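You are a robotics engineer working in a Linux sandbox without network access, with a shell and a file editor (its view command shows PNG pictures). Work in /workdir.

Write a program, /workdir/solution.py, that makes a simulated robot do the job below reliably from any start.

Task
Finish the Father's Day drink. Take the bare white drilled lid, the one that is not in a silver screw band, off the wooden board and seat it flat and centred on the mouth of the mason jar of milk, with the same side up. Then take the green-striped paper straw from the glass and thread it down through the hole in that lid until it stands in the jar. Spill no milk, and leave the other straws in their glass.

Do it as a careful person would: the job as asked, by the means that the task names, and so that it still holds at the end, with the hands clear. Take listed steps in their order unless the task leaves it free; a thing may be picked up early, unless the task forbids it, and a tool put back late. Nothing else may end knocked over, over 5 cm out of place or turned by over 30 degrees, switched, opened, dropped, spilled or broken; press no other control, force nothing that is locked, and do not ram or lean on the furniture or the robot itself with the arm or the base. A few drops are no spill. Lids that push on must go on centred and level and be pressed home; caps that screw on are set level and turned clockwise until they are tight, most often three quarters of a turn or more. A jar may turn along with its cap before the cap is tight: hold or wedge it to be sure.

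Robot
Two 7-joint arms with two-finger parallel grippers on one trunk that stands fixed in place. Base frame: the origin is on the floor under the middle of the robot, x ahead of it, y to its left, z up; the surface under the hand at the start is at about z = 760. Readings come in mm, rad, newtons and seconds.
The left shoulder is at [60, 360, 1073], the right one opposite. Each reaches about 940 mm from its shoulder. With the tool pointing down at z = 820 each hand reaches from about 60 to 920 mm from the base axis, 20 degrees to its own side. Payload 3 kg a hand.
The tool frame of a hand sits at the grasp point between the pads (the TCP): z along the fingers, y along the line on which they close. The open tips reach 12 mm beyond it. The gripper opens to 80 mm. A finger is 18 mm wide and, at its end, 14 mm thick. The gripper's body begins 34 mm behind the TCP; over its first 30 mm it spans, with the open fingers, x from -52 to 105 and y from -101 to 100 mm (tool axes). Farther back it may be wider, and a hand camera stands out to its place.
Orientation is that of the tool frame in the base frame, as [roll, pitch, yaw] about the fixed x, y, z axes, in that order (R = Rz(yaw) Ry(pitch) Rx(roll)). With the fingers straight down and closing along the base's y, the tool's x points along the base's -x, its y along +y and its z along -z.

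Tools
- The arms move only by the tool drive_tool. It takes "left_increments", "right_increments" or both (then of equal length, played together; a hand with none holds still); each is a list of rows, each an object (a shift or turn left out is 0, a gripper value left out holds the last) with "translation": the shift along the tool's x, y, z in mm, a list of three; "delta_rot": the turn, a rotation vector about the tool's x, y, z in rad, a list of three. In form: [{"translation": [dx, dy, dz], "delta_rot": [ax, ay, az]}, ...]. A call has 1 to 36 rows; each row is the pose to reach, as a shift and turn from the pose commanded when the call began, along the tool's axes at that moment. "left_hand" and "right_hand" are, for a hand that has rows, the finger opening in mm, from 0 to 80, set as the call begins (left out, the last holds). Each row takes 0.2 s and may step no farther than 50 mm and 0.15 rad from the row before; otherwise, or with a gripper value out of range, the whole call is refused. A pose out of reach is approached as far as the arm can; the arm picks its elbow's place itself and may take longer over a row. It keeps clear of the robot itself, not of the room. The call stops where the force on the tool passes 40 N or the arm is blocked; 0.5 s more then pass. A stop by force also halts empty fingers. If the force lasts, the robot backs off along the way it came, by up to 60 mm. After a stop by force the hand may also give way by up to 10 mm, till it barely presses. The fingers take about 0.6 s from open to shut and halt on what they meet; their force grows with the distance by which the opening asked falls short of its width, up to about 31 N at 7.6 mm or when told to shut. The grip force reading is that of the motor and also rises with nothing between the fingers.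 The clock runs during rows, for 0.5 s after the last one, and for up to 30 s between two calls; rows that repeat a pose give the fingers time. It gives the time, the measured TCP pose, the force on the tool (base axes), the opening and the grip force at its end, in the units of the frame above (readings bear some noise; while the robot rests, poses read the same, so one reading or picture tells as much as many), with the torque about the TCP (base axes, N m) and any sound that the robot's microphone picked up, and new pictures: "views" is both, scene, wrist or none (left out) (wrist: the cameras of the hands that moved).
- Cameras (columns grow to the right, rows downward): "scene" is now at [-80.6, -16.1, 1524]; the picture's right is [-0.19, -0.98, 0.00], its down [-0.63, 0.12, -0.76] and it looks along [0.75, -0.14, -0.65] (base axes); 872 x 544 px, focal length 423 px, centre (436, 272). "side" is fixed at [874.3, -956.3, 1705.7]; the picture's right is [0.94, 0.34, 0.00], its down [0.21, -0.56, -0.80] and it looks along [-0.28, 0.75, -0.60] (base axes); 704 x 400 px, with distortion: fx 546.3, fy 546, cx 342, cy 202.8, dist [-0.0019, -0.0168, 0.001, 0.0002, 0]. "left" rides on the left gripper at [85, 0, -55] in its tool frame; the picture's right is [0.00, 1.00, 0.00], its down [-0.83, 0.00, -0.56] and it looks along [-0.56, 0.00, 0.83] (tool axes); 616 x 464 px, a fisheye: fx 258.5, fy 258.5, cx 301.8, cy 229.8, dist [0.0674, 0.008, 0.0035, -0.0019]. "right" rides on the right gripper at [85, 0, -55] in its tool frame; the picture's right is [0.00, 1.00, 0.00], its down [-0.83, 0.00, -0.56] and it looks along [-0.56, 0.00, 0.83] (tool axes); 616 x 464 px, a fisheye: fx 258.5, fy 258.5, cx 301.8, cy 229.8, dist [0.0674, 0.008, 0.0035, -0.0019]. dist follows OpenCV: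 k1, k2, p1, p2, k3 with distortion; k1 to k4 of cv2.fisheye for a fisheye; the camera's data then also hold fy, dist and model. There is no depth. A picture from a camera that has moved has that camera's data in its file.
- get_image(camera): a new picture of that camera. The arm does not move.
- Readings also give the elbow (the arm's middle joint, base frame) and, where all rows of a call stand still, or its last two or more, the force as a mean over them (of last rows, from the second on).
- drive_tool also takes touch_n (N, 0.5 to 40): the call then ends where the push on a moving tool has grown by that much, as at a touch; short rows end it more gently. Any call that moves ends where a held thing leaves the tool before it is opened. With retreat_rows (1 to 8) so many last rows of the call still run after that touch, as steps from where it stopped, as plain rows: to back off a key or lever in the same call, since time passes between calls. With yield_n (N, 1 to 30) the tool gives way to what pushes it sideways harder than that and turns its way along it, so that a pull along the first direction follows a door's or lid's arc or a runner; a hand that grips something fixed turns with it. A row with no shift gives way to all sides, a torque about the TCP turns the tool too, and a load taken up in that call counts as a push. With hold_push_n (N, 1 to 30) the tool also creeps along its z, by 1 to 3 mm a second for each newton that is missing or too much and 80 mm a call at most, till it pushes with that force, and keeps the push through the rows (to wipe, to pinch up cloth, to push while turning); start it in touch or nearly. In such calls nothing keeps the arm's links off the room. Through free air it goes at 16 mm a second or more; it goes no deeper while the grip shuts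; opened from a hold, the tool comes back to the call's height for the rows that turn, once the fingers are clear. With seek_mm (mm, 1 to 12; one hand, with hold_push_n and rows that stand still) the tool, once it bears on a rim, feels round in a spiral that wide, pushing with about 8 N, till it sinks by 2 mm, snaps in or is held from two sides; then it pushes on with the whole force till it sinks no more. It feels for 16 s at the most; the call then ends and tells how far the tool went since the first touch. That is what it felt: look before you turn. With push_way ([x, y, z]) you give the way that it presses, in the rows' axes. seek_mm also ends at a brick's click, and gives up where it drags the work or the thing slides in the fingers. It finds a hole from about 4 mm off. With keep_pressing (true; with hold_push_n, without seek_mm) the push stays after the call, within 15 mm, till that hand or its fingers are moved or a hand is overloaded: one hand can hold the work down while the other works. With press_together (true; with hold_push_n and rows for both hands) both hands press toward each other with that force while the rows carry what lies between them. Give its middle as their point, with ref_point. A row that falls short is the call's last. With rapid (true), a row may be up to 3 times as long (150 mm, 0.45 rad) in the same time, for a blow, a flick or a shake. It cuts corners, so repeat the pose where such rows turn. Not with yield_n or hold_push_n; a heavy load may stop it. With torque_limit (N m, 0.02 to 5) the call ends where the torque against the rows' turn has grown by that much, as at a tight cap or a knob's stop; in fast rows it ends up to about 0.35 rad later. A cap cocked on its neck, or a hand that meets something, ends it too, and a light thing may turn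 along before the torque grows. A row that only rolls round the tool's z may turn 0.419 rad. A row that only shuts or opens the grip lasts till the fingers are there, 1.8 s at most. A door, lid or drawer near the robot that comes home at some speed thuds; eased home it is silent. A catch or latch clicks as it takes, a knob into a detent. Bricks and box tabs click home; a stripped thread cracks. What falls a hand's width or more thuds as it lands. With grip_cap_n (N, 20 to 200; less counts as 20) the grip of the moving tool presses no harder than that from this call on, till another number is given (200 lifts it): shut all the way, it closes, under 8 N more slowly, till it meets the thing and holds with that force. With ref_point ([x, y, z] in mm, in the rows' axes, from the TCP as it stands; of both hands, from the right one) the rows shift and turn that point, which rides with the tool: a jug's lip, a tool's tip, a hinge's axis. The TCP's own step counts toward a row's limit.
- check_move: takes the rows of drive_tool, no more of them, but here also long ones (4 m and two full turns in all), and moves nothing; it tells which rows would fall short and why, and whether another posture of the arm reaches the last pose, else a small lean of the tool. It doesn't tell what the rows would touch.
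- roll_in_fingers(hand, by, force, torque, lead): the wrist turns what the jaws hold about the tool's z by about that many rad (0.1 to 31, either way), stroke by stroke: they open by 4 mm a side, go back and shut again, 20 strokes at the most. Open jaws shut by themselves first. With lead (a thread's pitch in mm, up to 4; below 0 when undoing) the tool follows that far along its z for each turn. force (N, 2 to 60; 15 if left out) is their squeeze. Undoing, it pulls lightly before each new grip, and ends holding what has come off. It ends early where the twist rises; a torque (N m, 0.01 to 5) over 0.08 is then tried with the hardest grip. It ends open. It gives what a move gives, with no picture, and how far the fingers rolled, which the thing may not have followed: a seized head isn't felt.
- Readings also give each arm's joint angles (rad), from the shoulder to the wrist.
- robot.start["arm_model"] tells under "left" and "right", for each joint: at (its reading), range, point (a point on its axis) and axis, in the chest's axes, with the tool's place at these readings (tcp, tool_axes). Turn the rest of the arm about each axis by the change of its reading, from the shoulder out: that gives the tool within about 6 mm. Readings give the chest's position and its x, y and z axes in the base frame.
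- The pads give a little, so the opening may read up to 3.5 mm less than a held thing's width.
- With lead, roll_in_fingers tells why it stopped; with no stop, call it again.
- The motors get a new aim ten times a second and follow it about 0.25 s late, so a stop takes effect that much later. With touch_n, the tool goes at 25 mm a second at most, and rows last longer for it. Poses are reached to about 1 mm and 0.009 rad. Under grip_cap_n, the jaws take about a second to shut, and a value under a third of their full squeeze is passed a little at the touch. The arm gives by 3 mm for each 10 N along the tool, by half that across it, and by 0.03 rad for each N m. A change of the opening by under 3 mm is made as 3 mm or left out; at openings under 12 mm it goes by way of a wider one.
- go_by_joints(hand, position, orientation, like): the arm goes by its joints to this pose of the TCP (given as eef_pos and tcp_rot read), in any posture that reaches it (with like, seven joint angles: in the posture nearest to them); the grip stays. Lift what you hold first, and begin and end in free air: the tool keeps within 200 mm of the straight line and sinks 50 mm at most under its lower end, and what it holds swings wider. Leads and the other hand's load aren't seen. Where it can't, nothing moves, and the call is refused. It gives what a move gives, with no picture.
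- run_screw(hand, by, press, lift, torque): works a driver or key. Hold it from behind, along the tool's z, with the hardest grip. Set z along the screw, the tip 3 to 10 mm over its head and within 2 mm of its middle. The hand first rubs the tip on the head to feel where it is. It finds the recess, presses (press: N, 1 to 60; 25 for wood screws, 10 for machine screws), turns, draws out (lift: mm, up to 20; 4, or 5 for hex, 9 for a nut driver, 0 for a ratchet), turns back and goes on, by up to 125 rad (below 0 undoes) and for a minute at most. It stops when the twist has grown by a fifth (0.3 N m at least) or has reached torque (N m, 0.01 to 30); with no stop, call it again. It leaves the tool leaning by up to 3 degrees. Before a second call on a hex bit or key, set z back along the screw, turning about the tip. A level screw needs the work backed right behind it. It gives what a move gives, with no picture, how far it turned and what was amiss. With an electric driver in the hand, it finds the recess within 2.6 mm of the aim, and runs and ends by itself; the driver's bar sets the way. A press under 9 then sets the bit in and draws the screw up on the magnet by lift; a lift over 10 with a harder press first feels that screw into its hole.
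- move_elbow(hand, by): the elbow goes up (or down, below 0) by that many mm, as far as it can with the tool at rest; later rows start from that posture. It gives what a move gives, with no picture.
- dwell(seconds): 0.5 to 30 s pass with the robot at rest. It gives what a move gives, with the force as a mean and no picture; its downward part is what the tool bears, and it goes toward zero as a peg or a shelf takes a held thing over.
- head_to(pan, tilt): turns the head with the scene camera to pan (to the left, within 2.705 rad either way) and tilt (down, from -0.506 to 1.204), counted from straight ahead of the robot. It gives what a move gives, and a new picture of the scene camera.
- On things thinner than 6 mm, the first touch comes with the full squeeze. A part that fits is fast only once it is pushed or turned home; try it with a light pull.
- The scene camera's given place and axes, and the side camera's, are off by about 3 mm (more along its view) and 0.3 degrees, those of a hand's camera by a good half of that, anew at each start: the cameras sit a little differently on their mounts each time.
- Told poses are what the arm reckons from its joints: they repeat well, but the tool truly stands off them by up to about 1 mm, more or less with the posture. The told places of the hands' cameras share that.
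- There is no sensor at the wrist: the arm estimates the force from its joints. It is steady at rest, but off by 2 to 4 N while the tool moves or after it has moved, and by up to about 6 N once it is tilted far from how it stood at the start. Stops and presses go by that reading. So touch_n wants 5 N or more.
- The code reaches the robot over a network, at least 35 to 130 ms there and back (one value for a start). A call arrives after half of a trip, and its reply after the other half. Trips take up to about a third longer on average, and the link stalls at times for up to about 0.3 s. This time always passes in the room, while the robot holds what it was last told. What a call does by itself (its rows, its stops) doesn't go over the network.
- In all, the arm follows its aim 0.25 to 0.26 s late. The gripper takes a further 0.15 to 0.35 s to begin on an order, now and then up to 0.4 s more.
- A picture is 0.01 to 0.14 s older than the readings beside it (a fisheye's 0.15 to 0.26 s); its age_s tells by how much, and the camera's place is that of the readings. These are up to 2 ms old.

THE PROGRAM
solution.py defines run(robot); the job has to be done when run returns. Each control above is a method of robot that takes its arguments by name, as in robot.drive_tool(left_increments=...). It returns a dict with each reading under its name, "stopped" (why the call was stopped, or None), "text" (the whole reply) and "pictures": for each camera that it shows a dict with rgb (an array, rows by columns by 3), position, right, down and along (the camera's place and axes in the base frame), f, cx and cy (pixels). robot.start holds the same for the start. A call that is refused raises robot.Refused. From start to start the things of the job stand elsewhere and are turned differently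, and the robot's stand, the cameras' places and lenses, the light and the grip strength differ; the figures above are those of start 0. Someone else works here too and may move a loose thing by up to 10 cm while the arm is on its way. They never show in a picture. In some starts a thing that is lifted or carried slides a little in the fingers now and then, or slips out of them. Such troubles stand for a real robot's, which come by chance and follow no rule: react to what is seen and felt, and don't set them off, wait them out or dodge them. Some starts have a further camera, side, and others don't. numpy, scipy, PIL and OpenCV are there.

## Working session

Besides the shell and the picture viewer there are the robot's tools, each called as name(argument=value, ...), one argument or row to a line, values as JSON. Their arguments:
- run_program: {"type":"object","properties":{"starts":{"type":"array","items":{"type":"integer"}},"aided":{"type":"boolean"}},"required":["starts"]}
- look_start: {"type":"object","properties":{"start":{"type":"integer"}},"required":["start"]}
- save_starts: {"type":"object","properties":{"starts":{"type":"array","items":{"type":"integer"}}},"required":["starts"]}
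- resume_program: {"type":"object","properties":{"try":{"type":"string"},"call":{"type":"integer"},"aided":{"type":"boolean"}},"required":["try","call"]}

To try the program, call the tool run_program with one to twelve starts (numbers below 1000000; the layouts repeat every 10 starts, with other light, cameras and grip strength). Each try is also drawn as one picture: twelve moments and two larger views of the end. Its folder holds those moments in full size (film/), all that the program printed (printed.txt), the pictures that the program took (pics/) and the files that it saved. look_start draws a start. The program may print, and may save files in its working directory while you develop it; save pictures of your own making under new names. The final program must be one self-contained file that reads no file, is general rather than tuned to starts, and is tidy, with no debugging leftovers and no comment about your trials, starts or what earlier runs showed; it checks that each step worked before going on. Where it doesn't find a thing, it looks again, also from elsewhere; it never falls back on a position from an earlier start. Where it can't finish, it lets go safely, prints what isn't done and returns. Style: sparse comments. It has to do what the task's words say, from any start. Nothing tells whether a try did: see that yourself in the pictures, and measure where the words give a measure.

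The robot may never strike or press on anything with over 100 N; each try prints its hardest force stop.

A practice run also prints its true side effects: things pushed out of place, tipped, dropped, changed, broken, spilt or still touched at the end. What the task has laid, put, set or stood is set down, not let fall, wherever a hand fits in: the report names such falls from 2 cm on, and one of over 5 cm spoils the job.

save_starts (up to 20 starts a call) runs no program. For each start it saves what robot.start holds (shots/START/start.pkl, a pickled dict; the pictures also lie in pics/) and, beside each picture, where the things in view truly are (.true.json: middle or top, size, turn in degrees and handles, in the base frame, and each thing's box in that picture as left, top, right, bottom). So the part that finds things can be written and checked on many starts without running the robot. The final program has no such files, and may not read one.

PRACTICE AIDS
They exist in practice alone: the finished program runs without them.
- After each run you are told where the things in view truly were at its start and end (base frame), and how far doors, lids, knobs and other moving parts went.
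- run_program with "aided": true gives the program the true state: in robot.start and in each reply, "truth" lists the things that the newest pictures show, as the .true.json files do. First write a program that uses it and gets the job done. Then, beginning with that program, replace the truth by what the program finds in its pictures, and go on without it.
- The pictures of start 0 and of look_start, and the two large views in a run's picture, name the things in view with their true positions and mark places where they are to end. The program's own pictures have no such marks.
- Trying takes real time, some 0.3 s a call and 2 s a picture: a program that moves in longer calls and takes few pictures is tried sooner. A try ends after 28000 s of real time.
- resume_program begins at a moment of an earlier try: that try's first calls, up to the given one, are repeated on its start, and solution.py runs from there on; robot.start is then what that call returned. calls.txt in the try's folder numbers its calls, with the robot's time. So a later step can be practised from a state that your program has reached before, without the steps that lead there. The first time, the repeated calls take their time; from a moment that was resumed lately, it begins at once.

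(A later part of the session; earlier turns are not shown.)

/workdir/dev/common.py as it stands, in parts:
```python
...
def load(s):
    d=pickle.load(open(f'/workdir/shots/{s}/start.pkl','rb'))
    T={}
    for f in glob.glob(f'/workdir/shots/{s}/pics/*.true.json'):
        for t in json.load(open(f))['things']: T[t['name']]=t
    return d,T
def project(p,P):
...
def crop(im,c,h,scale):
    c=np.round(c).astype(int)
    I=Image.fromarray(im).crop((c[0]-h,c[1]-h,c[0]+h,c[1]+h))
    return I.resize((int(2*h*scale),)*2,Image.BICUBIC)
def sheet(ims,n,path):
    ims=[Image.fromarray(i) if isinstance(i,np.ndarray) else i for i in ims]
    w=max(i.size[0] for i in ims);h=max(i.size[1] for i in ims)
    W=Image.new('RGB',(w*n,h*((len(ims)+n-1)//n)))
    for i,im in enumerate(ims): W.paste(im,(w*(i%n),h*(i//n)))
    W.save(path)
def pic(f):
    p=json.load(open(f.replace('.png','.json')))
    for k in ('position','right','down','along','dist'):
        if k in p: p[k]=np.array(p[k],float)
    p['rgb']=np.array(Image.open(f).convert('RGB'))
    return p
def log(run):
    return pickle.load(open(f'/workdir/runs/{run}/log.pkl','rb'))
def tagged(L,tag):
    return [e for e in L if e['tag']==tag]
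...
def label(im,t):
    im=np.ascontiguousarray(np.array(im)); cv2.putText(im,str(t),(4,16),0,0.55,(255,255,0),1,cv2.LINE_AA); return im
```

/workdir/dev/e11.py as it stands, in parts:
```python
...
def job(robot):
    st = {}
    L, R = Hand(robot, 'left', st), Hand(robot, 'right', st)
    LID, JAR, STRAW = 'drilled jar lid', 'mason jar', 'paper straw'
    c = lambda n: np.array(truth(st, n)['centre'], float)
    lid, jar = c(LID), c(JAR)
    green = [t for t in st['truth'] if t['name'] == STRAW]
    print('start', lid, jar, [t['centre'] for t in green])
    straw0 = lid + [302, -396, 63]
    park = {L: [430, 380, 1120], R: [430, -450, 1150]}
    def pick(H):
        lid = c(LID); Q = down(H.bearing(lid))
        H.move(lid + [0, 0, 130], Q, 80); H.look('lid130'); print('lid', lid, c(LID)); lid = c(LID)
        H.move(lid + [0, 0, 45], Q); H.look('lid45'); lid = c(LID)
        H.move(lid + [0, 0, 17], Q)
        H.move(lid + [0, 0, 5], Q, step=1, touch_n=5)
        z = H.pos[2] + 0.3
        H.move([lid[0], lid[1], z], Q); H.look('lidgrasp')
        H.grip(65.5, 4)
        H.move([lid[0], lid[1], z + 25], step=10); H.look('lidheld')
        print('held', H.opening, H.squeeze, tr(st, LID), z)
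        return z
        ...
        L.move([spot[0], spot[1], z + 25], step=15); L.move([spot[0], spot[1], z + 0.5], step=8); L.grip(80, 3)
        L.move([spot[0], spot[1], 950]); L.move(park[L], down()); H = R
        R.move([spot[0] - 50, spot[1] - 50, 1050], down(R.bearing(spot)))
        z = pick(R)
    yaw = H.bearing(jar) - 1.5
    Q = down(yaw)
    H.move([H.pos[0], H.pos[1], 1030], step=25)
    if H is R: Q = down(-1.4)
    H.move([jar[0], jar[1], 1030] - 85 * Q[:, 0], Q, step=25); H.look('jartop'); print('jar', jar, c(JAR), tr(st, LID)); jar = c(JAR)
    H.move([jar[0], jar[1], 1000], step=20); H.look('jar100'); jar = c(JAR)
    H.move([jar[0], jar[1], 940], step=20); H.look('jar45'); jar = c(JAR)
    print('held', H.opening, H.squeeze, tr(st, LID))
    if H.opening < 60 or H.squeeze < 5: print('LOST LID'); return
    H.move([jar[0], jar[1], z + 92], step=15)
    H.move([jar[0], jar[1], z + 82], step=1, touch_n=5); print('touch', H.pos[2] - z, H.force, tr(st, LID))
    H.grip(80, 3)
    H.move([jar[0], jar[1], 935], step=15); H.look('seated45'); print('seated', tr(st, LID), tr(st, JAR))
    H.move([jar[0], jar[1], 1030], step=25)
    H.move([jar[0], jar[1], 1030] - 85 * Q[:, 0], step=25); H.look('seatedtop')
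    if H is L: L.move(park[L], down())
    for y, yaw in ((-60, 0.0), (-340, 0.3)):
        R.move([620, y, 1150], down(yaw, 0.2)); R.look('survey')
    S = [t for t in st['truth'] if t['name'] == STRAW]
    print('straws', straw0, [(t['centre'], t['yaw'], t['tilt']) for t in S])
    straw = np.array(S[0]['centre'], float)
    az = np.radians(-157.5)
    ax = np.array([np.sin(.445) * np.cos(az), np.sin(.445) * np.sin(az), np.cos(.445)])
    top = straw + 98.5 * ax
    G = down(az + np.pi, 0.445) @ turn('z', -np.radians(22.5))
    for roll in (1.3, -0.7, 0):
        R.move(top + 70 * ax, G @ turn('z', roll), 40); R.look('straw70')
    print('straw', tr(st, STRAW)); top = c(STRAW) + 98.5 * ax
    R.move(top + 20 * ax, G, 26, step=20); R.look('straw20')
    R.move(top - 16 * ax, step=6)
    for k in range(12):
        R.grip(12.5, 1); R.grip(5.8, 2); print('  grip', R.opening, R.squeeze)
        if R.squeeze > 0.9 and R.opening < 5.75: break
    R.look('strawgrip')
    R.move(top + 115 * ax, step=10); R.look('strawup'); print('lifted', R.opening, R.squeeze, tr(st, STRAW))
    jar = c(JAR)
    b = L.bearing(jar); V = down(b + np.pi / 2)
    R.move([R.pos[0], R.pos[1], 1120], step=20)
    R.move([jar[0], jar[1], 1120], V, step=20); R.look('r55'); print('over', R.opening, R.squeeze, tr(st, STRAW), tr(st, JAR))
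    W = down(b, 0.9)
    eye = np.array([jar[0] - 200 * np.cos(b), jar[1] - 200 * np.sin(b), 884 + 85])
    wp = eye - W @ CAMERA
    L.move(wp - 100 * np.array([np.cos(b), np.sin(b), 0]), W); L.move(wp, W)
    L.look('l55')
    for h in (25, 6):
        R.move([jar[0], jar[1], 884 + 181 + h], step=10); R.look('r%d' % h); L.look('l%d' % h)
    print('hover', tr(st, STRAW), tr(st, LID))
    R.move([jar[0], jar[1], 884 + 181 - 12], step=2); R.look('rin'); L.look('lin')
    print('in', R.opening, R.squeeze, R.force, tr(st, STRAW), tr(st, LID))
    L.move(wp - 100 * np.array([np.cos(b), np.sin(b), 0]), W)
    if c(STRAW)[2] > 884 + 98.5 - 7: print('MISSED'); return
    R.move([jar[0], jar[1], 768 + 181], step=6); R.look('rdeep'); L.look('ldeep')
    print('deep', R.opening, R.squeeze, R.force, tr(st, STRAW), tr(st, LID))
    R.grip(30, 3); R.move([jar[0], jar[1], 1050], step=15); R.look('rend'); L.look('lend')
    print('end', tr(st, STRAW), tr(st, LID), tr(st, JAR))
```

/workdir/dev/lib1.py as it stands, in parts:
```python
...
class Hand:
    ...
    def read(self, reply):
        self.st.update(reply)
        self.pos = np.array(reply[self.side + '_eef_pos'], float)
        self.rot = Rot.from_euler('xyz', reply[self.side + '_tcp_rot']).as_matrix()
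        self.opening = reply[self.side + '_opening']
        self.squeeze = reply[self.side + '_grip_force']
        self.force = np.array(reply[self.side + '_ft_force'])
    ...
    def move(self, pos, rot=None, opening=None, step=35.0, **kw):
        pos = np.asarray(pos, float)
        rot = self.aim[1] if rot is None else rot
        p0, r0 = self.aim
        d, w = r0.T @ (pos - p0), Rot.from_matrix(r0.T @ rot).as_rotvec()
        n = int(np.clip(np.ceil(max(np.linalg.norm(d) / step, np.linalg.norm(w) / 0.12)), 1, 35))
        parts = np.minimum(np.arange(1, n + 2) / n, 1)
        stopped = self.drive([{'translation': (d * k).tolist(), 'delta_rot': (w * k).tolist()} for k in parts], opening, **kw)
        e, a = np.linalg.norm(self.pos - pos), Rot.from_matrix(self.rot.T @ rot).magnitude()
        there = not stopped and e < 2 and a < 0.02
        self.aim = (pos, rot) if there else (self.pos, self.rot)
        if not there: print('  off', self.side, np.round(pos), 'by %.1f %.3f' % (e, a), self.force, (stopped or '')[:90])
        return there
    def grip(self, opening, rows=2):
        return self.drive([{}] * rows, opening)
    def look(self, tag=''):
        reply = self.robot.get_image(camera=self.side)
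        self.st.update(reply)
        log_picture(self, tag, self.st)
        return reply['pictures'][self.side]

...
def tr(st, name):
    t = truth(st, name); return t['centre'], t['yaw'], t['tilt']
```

```bash
cd /workdir && cat dev/e8.py | tail -18; for r in runs/010_start*; do grep RESULT $r/printed.txt | cut -c1-260; done;  for r in runs/011_start{0,1,2}; do grep RESULT $r/printed.txt | cut -c1-160; done
```

```text
    grip(b, 'right', 12.5)
    out = []
    if v < 3:
        op = (6.3, 6.0, 5.8)[v]
        for k in range(20):
            out.append(grip(b, 'right', op, 2)); grip(b, 'right', 12.5)
    elif v in (3, 4):
        op = 3.5
        for k in range(4):
            out.append(grip(b, 'right', op, 6, **({'grip_cap_n': 20} if v == 4 else {}))); grip(b, 'right', 12.5)
    else:
        op = 'two-stage'
        for k in range(4):
            out.append(grip(b, 'right', 6.0, 2)); out.append(grip(b, 'right', 2.5, 6, grip_cap_n=20)); grip(b, 'right', 12.5)
    print('RESULT', s, v, op, out, tr(b, 'paper straw'))
    builtins.print = lambda *a: None
    b.move('right', top + 60 * ax, R, step=20)
    builtins.print = pr
RESULT 0 0 6.3 [(6.5, 0.1), (7.0, 0.1), (6.0, 0.0), (6.0, 0.0), (6.2, 0.0), (6.5, 0.1), (7.3, 0.1), (6.2, 0.0), (6.5, 0.1), (7.3, 0.1), (6.5, 0.1), (7.0, 0.0), (6.0, 0.0), (6.0, 0.0), (6.0, 0.2), (6.0, 0.1), (6.0, 0.1), (5.7, 0.0), (5.5, 0.1), (7.0, 0.0)] ([85
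RESULT 1 1 6.0 [(7.0, 0.2), (5.9, 0.5), (5.9, 0.1), (5.9, 0.2), (5.9, 0.0), (5.9, 0.5), (5.9, 0.1), (5.9, 0.0), (5.9, 0.1), (5.9, 0.2), (6.3, 0.1), (6.6, 0.0), (7.0, 0.0), (5.9, 0.2), (5.6, 0.4), (5.6, 0.1), (5.6, 1.4), (7.0, 0.2), (5.9, 0.1), (5.9, 0.1)] ([95
RESULT 2 2 5.8 [(6.3, 0.1), (5.9, 2.6), (5.9, 0.5), (5.9, 0.3), (5.9, 0.2), (5.9, 0.1), (6.3, 0.0), (6.3, 0.1), (6.7, 0.0), (5.9, 1.6), (5.9, 0.3), (5.9, 0.3), (5.9, 0.1), (5.9, 0.0), (5.9, 0.2), (5.9, 0.1), (5.9, 0.1), (5.9, 0.0), (5.9, 0.0), (6.3, 0.1)] ([85
RESULT 3 3 3.5 [(4.5, 5.0), (4.5, 3.8), (4.5, 3.5), (4.5, 3.9)] ([903.0, -225.0, 857.0], -137.0, 26)
RESULT 4 4 3.5 [(5.9, 0.9), (3.9, 2.6), (5.1, 0.0), (6.2, 0.0)] ([853.0, -175.0, 857.0], -138.0, 26)
RESULT 5 5 two-stage [(6.7, 0.0), (4.8, 9.2), (5.7, 0.1), (4.6, 8.8), (5.1, 0.0), (4.4, 22.7), (6.7, 0.1), (4.2, 7.4)] ([903.0, -225.0, 858.0], -135.0, 26)
RESULT 0 5.9 [(6.5, 0.2, -153), (6.0, 2.6, -152), (6.0, 0.5, -152), (6.0, 0.0, -151), (6.0, 0.5, -151)]
RESULT 0 5.7 [(6.0, 0.4, -151), (6.0, 0.1, -149), (6.0, 0.0, -148), (6.0, 0.2, -148), (6.0, 0.2, -148)]
RESULT 0 5.5 [(6.0, 0.0, -148), (6.0, 0.0, -148), (6.0, 0.1, -148), (6.2, 0.0, -148), (6.5, 0.0, -148)]
RESULT 0 5.3 [(5.7, 3.0, -147), (4.4, 26.4, -149), (4.7, 0.9, -147), (5.2, 0.0, -147), (4.4, 0.7, -146)]
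RESULT 1 5.9 [(7.0, 0.1, -153), (5.9, 0.7, -153), (5.9, 0.7, -153), (5.9, 0.1, -153), (5.9, 0.5, -153)]
RESULT 1 5.7 [(5.9, 0.0, -153), (5.9, 0.0, -153), (6.3, 0.0, -153), (6.6, 0.0, -153), (5.9, 3.4, -153)]
RESULT 1 5.5 [(5.6, 0.0, -172), (5.2, 0.1, -172), (4.9, 0.1, -172), (5.6, 0.0, -172), (5.2, 0.1, -172)]
RESULT 1 5.3 [(6.3, 0.1, -172), (4.5, 0.1, -172), (4.9, 0.0, -172), (5.9, 0.0, -172), (5.9, 0.0, -172)]
RESULT 1 5.1 [(5.6, 0.0, -172), (5.2, 0.0, -172), (4.2, 0.2, -172), (4.5, 0.0, -172), (4.9, 0.1, -172)]
RESULT 2 5.9 [(6.3, 0.1, -153), (6.7, 0.0, -153), (5.9, 0.9, -153), (5.9, 0.3, -153), (5.9, 0.4, -152)]
RESULT 2 5.7 [(5.9, 0.1, -152), (5.9, 0.0, -151), (6.3, 0.0, -151), (6.7, 0.0, -151), (5.9, 2.1, -152)]
RESULT 2 5.5 [(5.9, 0.5, -153), (5.9, 0.1, -153), (4.1, 20.1, -144), (6.3, 0.0, -144), (4.8, 0.1, -144)]
RESULT 2 5.3 [(5.5, 0.1, -144), (5.5, 0.1, -144), (4.8, 0.1, -144), (5.5, 0.1, -144), (5.5, 0.1, -144)]
RESULT 2 5.1 [(4.8, 0.1, -144), (5.9, 0.2, -144), (5.5, 0.1, -144), (5.2, 0.0, -144), (4.4, 0.1, -144)]
RESULT 2 4.9 [(5.2, 0.0, -144), (4.4, 0.2, -136), (4.8, 0.0, -136), (5.5, 0.1, -136), (5.5, 0.0, -136)]
```

```bash
cd /workdir && python3 -c "
import sys; sys.path.insert(0,'dev')
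from common import *
M=log('014_start20')
ims=[label(crop(e['pic']['rgb'],project(e['pic'],[462,-98,890]),55,5),e['tag']) for t in ('r55','r25','r6','l25','l6','lin') for e in tagged(M,t)]
ims+=[label(crop(e['pic']['rgb'],project(e['pic'],[462,-98,884]),70,550/140),e['tag']) for t in ('seated45','seatedtop','jartop') for e in tagged(M,t)]
sheet(ims,3,'/tmp/a.png')
"
```

```text
(no output)
```

View /tmp/a.png

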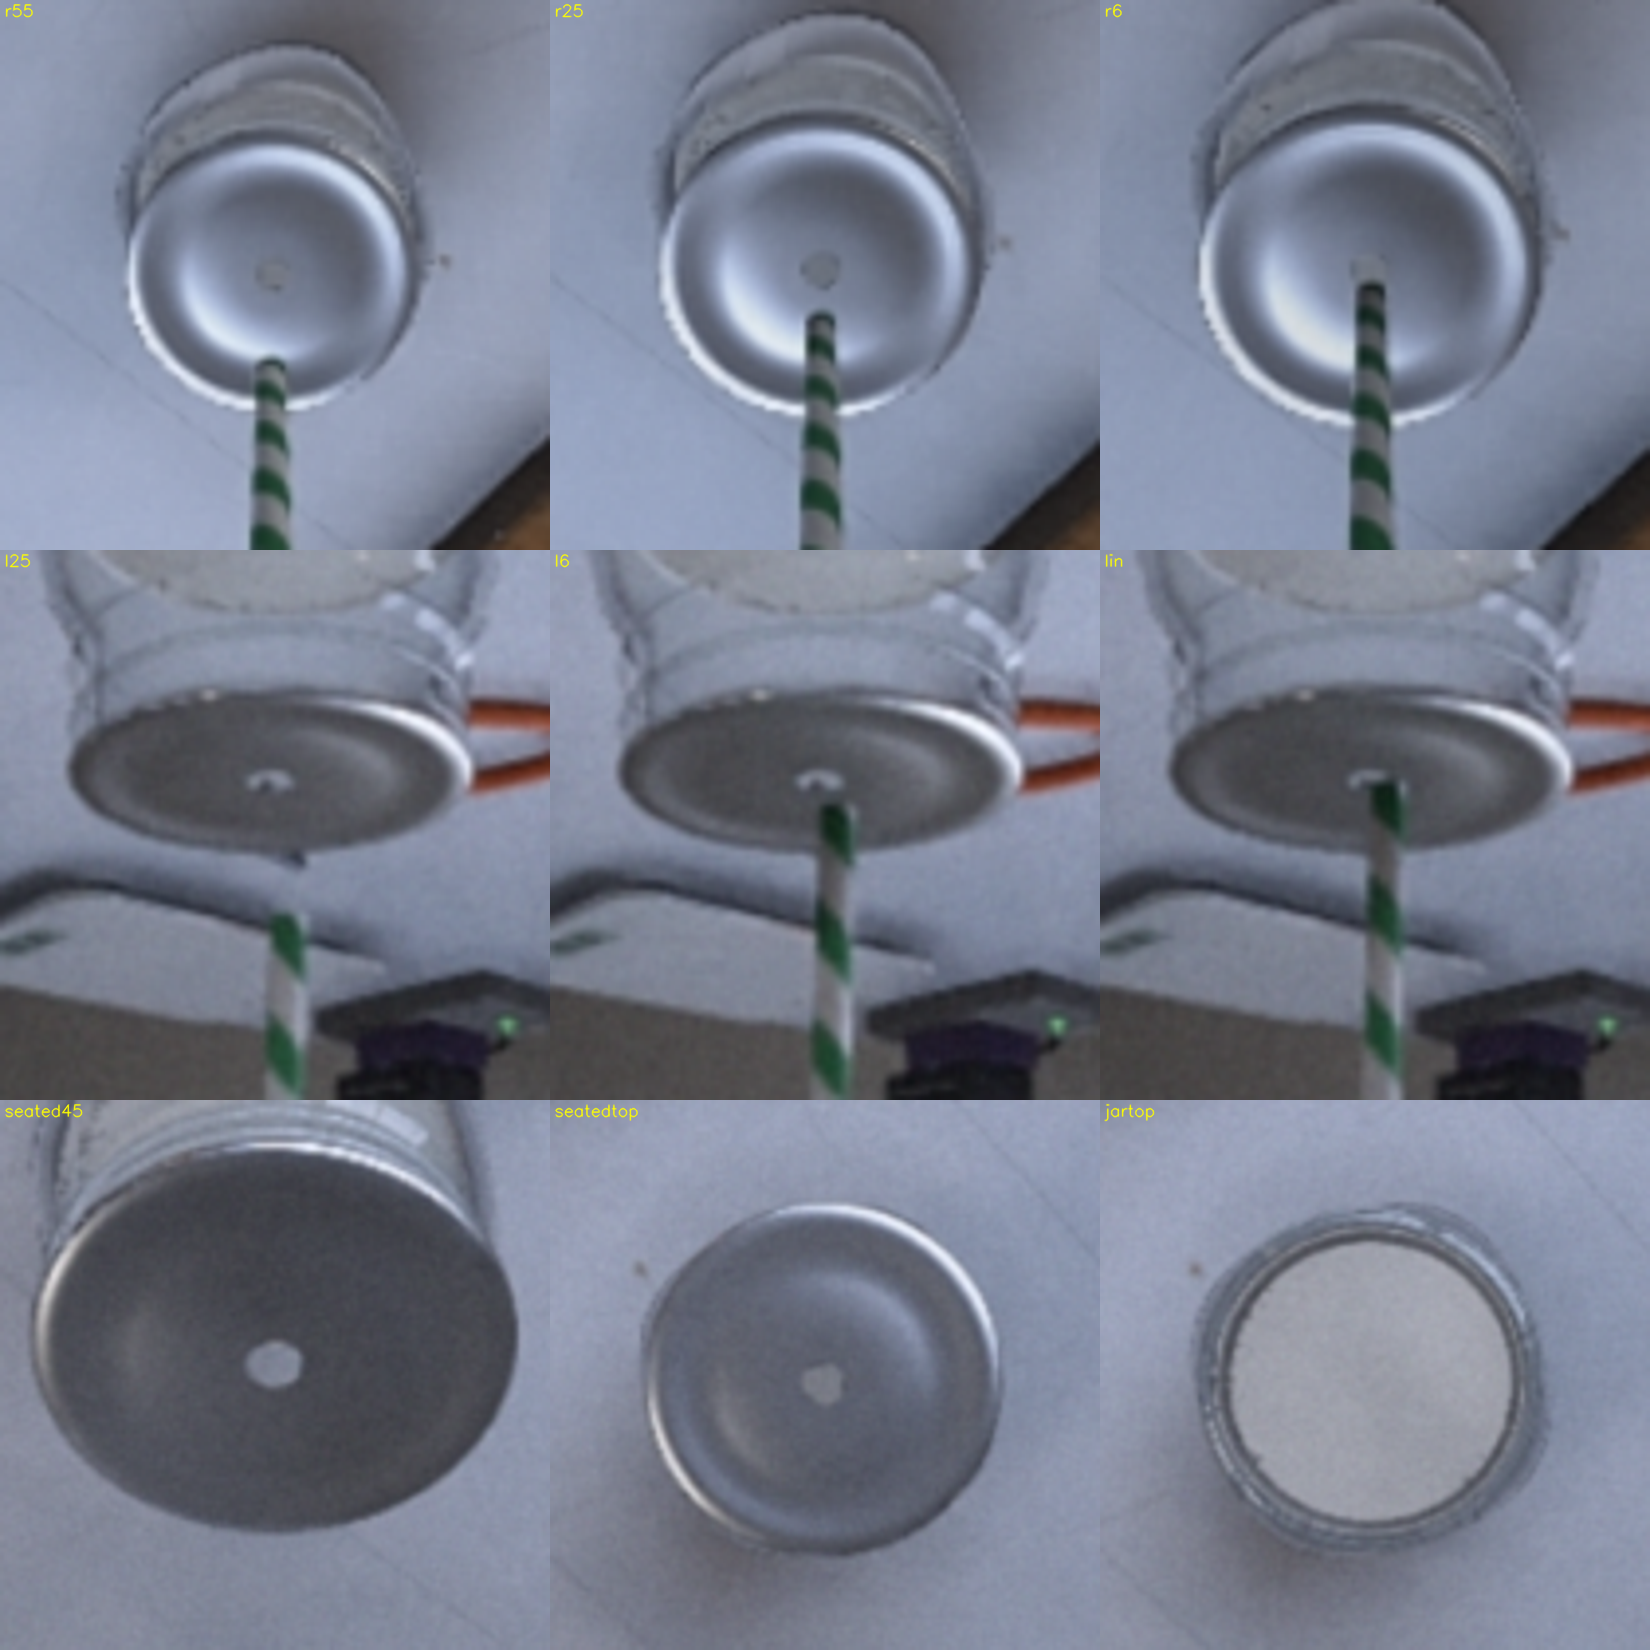

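```bash
cd /workdir && cat > dev/view.py <<'EOF'
class View:
    """One picture with the geometry of its camera."""

    def __init__(self, picture):
        self.eye = np.array(picture['position'], float)
        self.axes = np.array([picture[k] for k in ('right', 'down', 'along')], float)
        self.focal = np.array([picture['f'], picture.get('fy', picture['f'])])
        self.middle = np.array([picture['cx'], picture['cy']])
        self.lens = picture['dist'] if picture.get('model') == 'fisheye' else None
        self.log = np.log(picture['rgb'].astype(np.float32) + 12)

    def project(self, points):
        p = (np.asarray(points, float) - self.eye) @ self.axes.T
        if self.lens is None:
            return self.middle + self.focal * p[..., :2] / np.maximum(p[..., 2:], 1e-3)
        r = np.maximum(np.hypot(p[..., 0], p[..., 1]), 1e-9)
        angle = np.arctan2(r, p[..., 2])
        bent = angle * np.polyval([*self.lens[::-1], 1.0], np.minimum(angle, 1.5) ** 2)
        return self.middle + self.focal * p[..., :2] * (bent / r)[..., None]

    def sample(self, points, image=None):
        image = self.log if image is None else image
        at = self.project(points)
        rows_columns = np.stack([at[..., 1], at[..., 0]])
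        if image.ndim == 2:
            return ndimage.map_coordinates(image, rows_columns, order=1, mode='nearest')
        return np.stack([ndimage.map_coordinates(image[..., c], rows_columns, order=1, mode='nearest')
                         for c in range(image.shape[2])], -1)

    def pixel_size(self, point):
        return np.linalg.norm(point - self.eye) / self.focal[0]
EOF
cat > /tmp/t1.py <<'EOF'
import sys; sys.path.insert(0,'dev')
from common import *
from scipy import ndimage
exec(open('dev/view.py').read())
def scan(views,c,zs,rs):
    th=np.linspace(0,2*np.pi,90,endpoint=False); n=np.stack([np.cos(th),np.sin(th),0*th],-1); t=np.stack([-np.sin(th),np.cos(th),0*th],-1)
    out=np.zeros((len(zs),len(rs)))
    for v,cc in zip(views,c):
        for i,z in enumerate(zs):
            P=np.array([cc[0],cc[1],z])+rs[:,None,None]*n
            d=0.7*v.pixel_size(P[0,0])
            a=((v.sample(P+d*n)-v.sample(P-d*n))**2).sum(-1); b=((v.sample(P+d*t)-v.sample(P-d*t))**2).sum(-1)
            out[i]+=((a-b)/(a+b+0.04**2)).mean(-1)
    return out/len(views)
zs=np.arange(755,890,1.0); rs=np.arange(20,45,0.25)
sets={}
D=[load(s) for s in range(20)]
J=[np.array(T['mason jar'].get('middle',T['mason jar'].get('centre')),float) for d,T in D]
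sets['scene']=([View(d['pictures']['scene']) for d,T in D],J)
sets['right']=([View(d['pictures']['right']) for d,T in D],J)
sets['close']=([View(pic('runs/003_start1/pics/%s_right.png'%f)) for f in ('021','023','025','027')],[[604,-231]]*4)
M=log('014_start20')
sets['c20']=([View(e['pic']) for e in M if e['tag'] in('jartop','jar100','jar45')],[[461,-98]]*3)
ims=[]
for k,(v,c) in sets.items():
    o=scan(v,c,zs,rs)
    pk=(o==ndimage.maximum_filter(o,(9,7)))&(o>0.3)
    print(k,sorted([(round(o[i,j],2),zs[i],rs[j]) for i,j in zip(*np.nonzero(pk))],reverse=True)[:8].__repr__().replace('np.float64',''))
    ims.append(label(cv2.resize(cv2.applyColorMap(np.uint8(np.clip(o[::-1],0,1)*255),cv2.COLORMAP_JET)[...,::-1],None,fx=3.5,fy=3.5),k))
sheet(ims,4,'/tmp/a.png')
EOF
python3 /tmp/t1.py
```

```text
scene [((0.48), (831.0), (35.0)), ((0.44), (832.0), (37.25)), ((0.39), (839.0), (41.5)), ((0.3), (755.0), (38.25))]
right [((0.55), (825.0), (35.25)), ((0.54), (839.0), (40.5)), ((0.53), (837.0), (39.25)), ((0.53), (830.0), (36.75)), ((0.52), (869.0), (26.75)), ((0.52), (864.0), (26.0)), ((0.51), (867.0), (28.0)), ((0.49), (879.0), (30.75))]
close [((0.58), (857.0), (30.25)), ((0.57), (827.0), (34.75)), ((0.56), (847.0), (37.0)), ((0.55), (875.0), (26.75)), ((0.54), (868.0), (28.75)), ((0.54), (847.0), (39.0)), ((0.54), (820.0), (38.25)), ((0.52), (879.0), (28.75))]
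c20 [((0.65), (831.0), (33.5)), ((0.6), (829.0), (36.0)), ((0.58), (866.0), (27.75)), ((0.57), (856.0), (29.5)), ((0.56), (844.0), (38.5)), ((0.51), (857.0), (32.25)), ((0.49), (874.0), (33.5)), ((0.48), (818.0), (42.75))]
```

View /tmp/a.png

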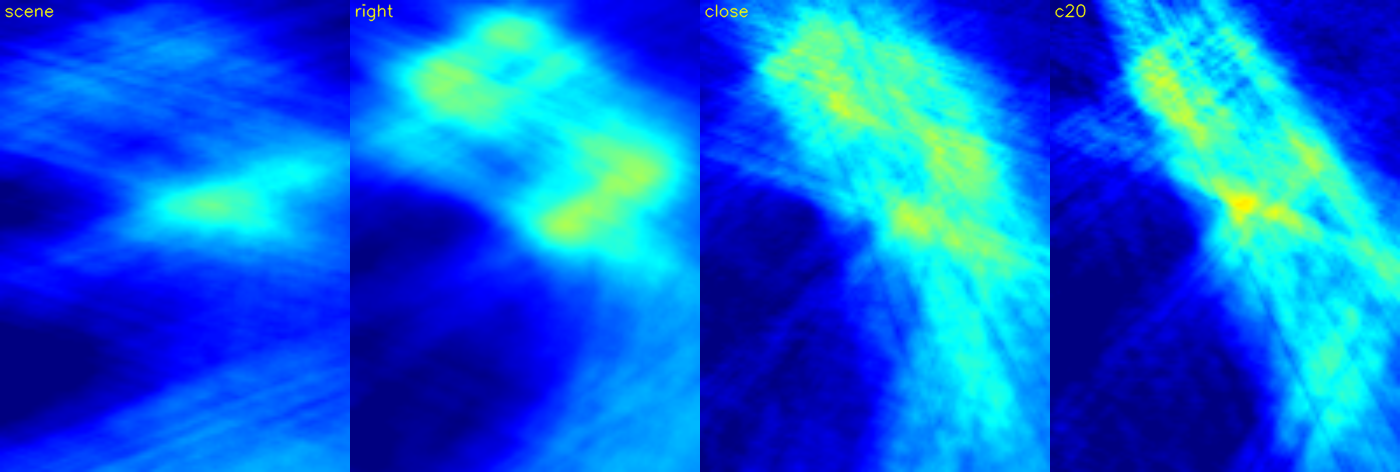

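```bash
cd /workdir && python3 - <<'EOF'
s=open('dev/e11.py').read()
s=s.replace("H.grip(65.5, 4)","H.grip(62, 4)")
s=s.replace("""        R.grip(12.5, 1); R.grip(5.8, 2); print('  grip', R.opening, R.squeeze)
        if R.squeeze > 0.9 and R.opening < 5.75: break""","""        R.grip(12.5 + 0.7 * (k % 5), 1); R.grip(5.8, 2); print('(%.1f %.1f)' % (R.opening, R.squeeze), end='')
        if R.squeeze > 0.9 and R.opening < 5.75: break""")
s=s.replace("; print('lid', lid, c(LID)); lid = c(LID)","; moved('lid', lid, c(LID)); lid = c(LID)")
s=s.replace("print('jar', jar, c(JAR), tr(st, LID)); jar = c(JAR)","moved('jar', jar, c(JAR)); jar = c(JAR)")
s=s.replace("print('straws', straw0, [(t['centre'], t['yaw'], t['tilt']) for t in S])","moved('straw', straw0, S[0]['centre'])")
s=s.replace("    print('start', lid, jar, [t['centre'] for t in green])\n","")
s=s.replace("print('straw', tr(st, STRAW)); top","moved('straw2', straw, c(STRAW)); top")
s=s.replace("    print('hover', tr(st, STRAW), tr(st, LID))\n","")
s=s.replace("if c(STRAW)[2] > 884 + 98.5 - 7: print('MISSED'); return","if c(STRAW)[2] > 884 + 98.5 - 7: print('MISSED'); R.move(R.pos + [0, 0, 30]); return")
s+="""
def moved(n, a, b):
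    if np.linalg.norm(np.subtract(a, b)) > 3: print('MOVED', n, a, b)
"""
open('dev/e11.py','w').write(s)
s=open('dev/lib1.py').read()
s=s.replace("if not there: print(","if not there and 'touch_n' not in kw and (e > 4 or stopped): print(")
open('dev/lib1.py','w').write(s)
EOF
cat dev/lib1.py dev/e11.py > solution.py
```

```text
(no output)
```

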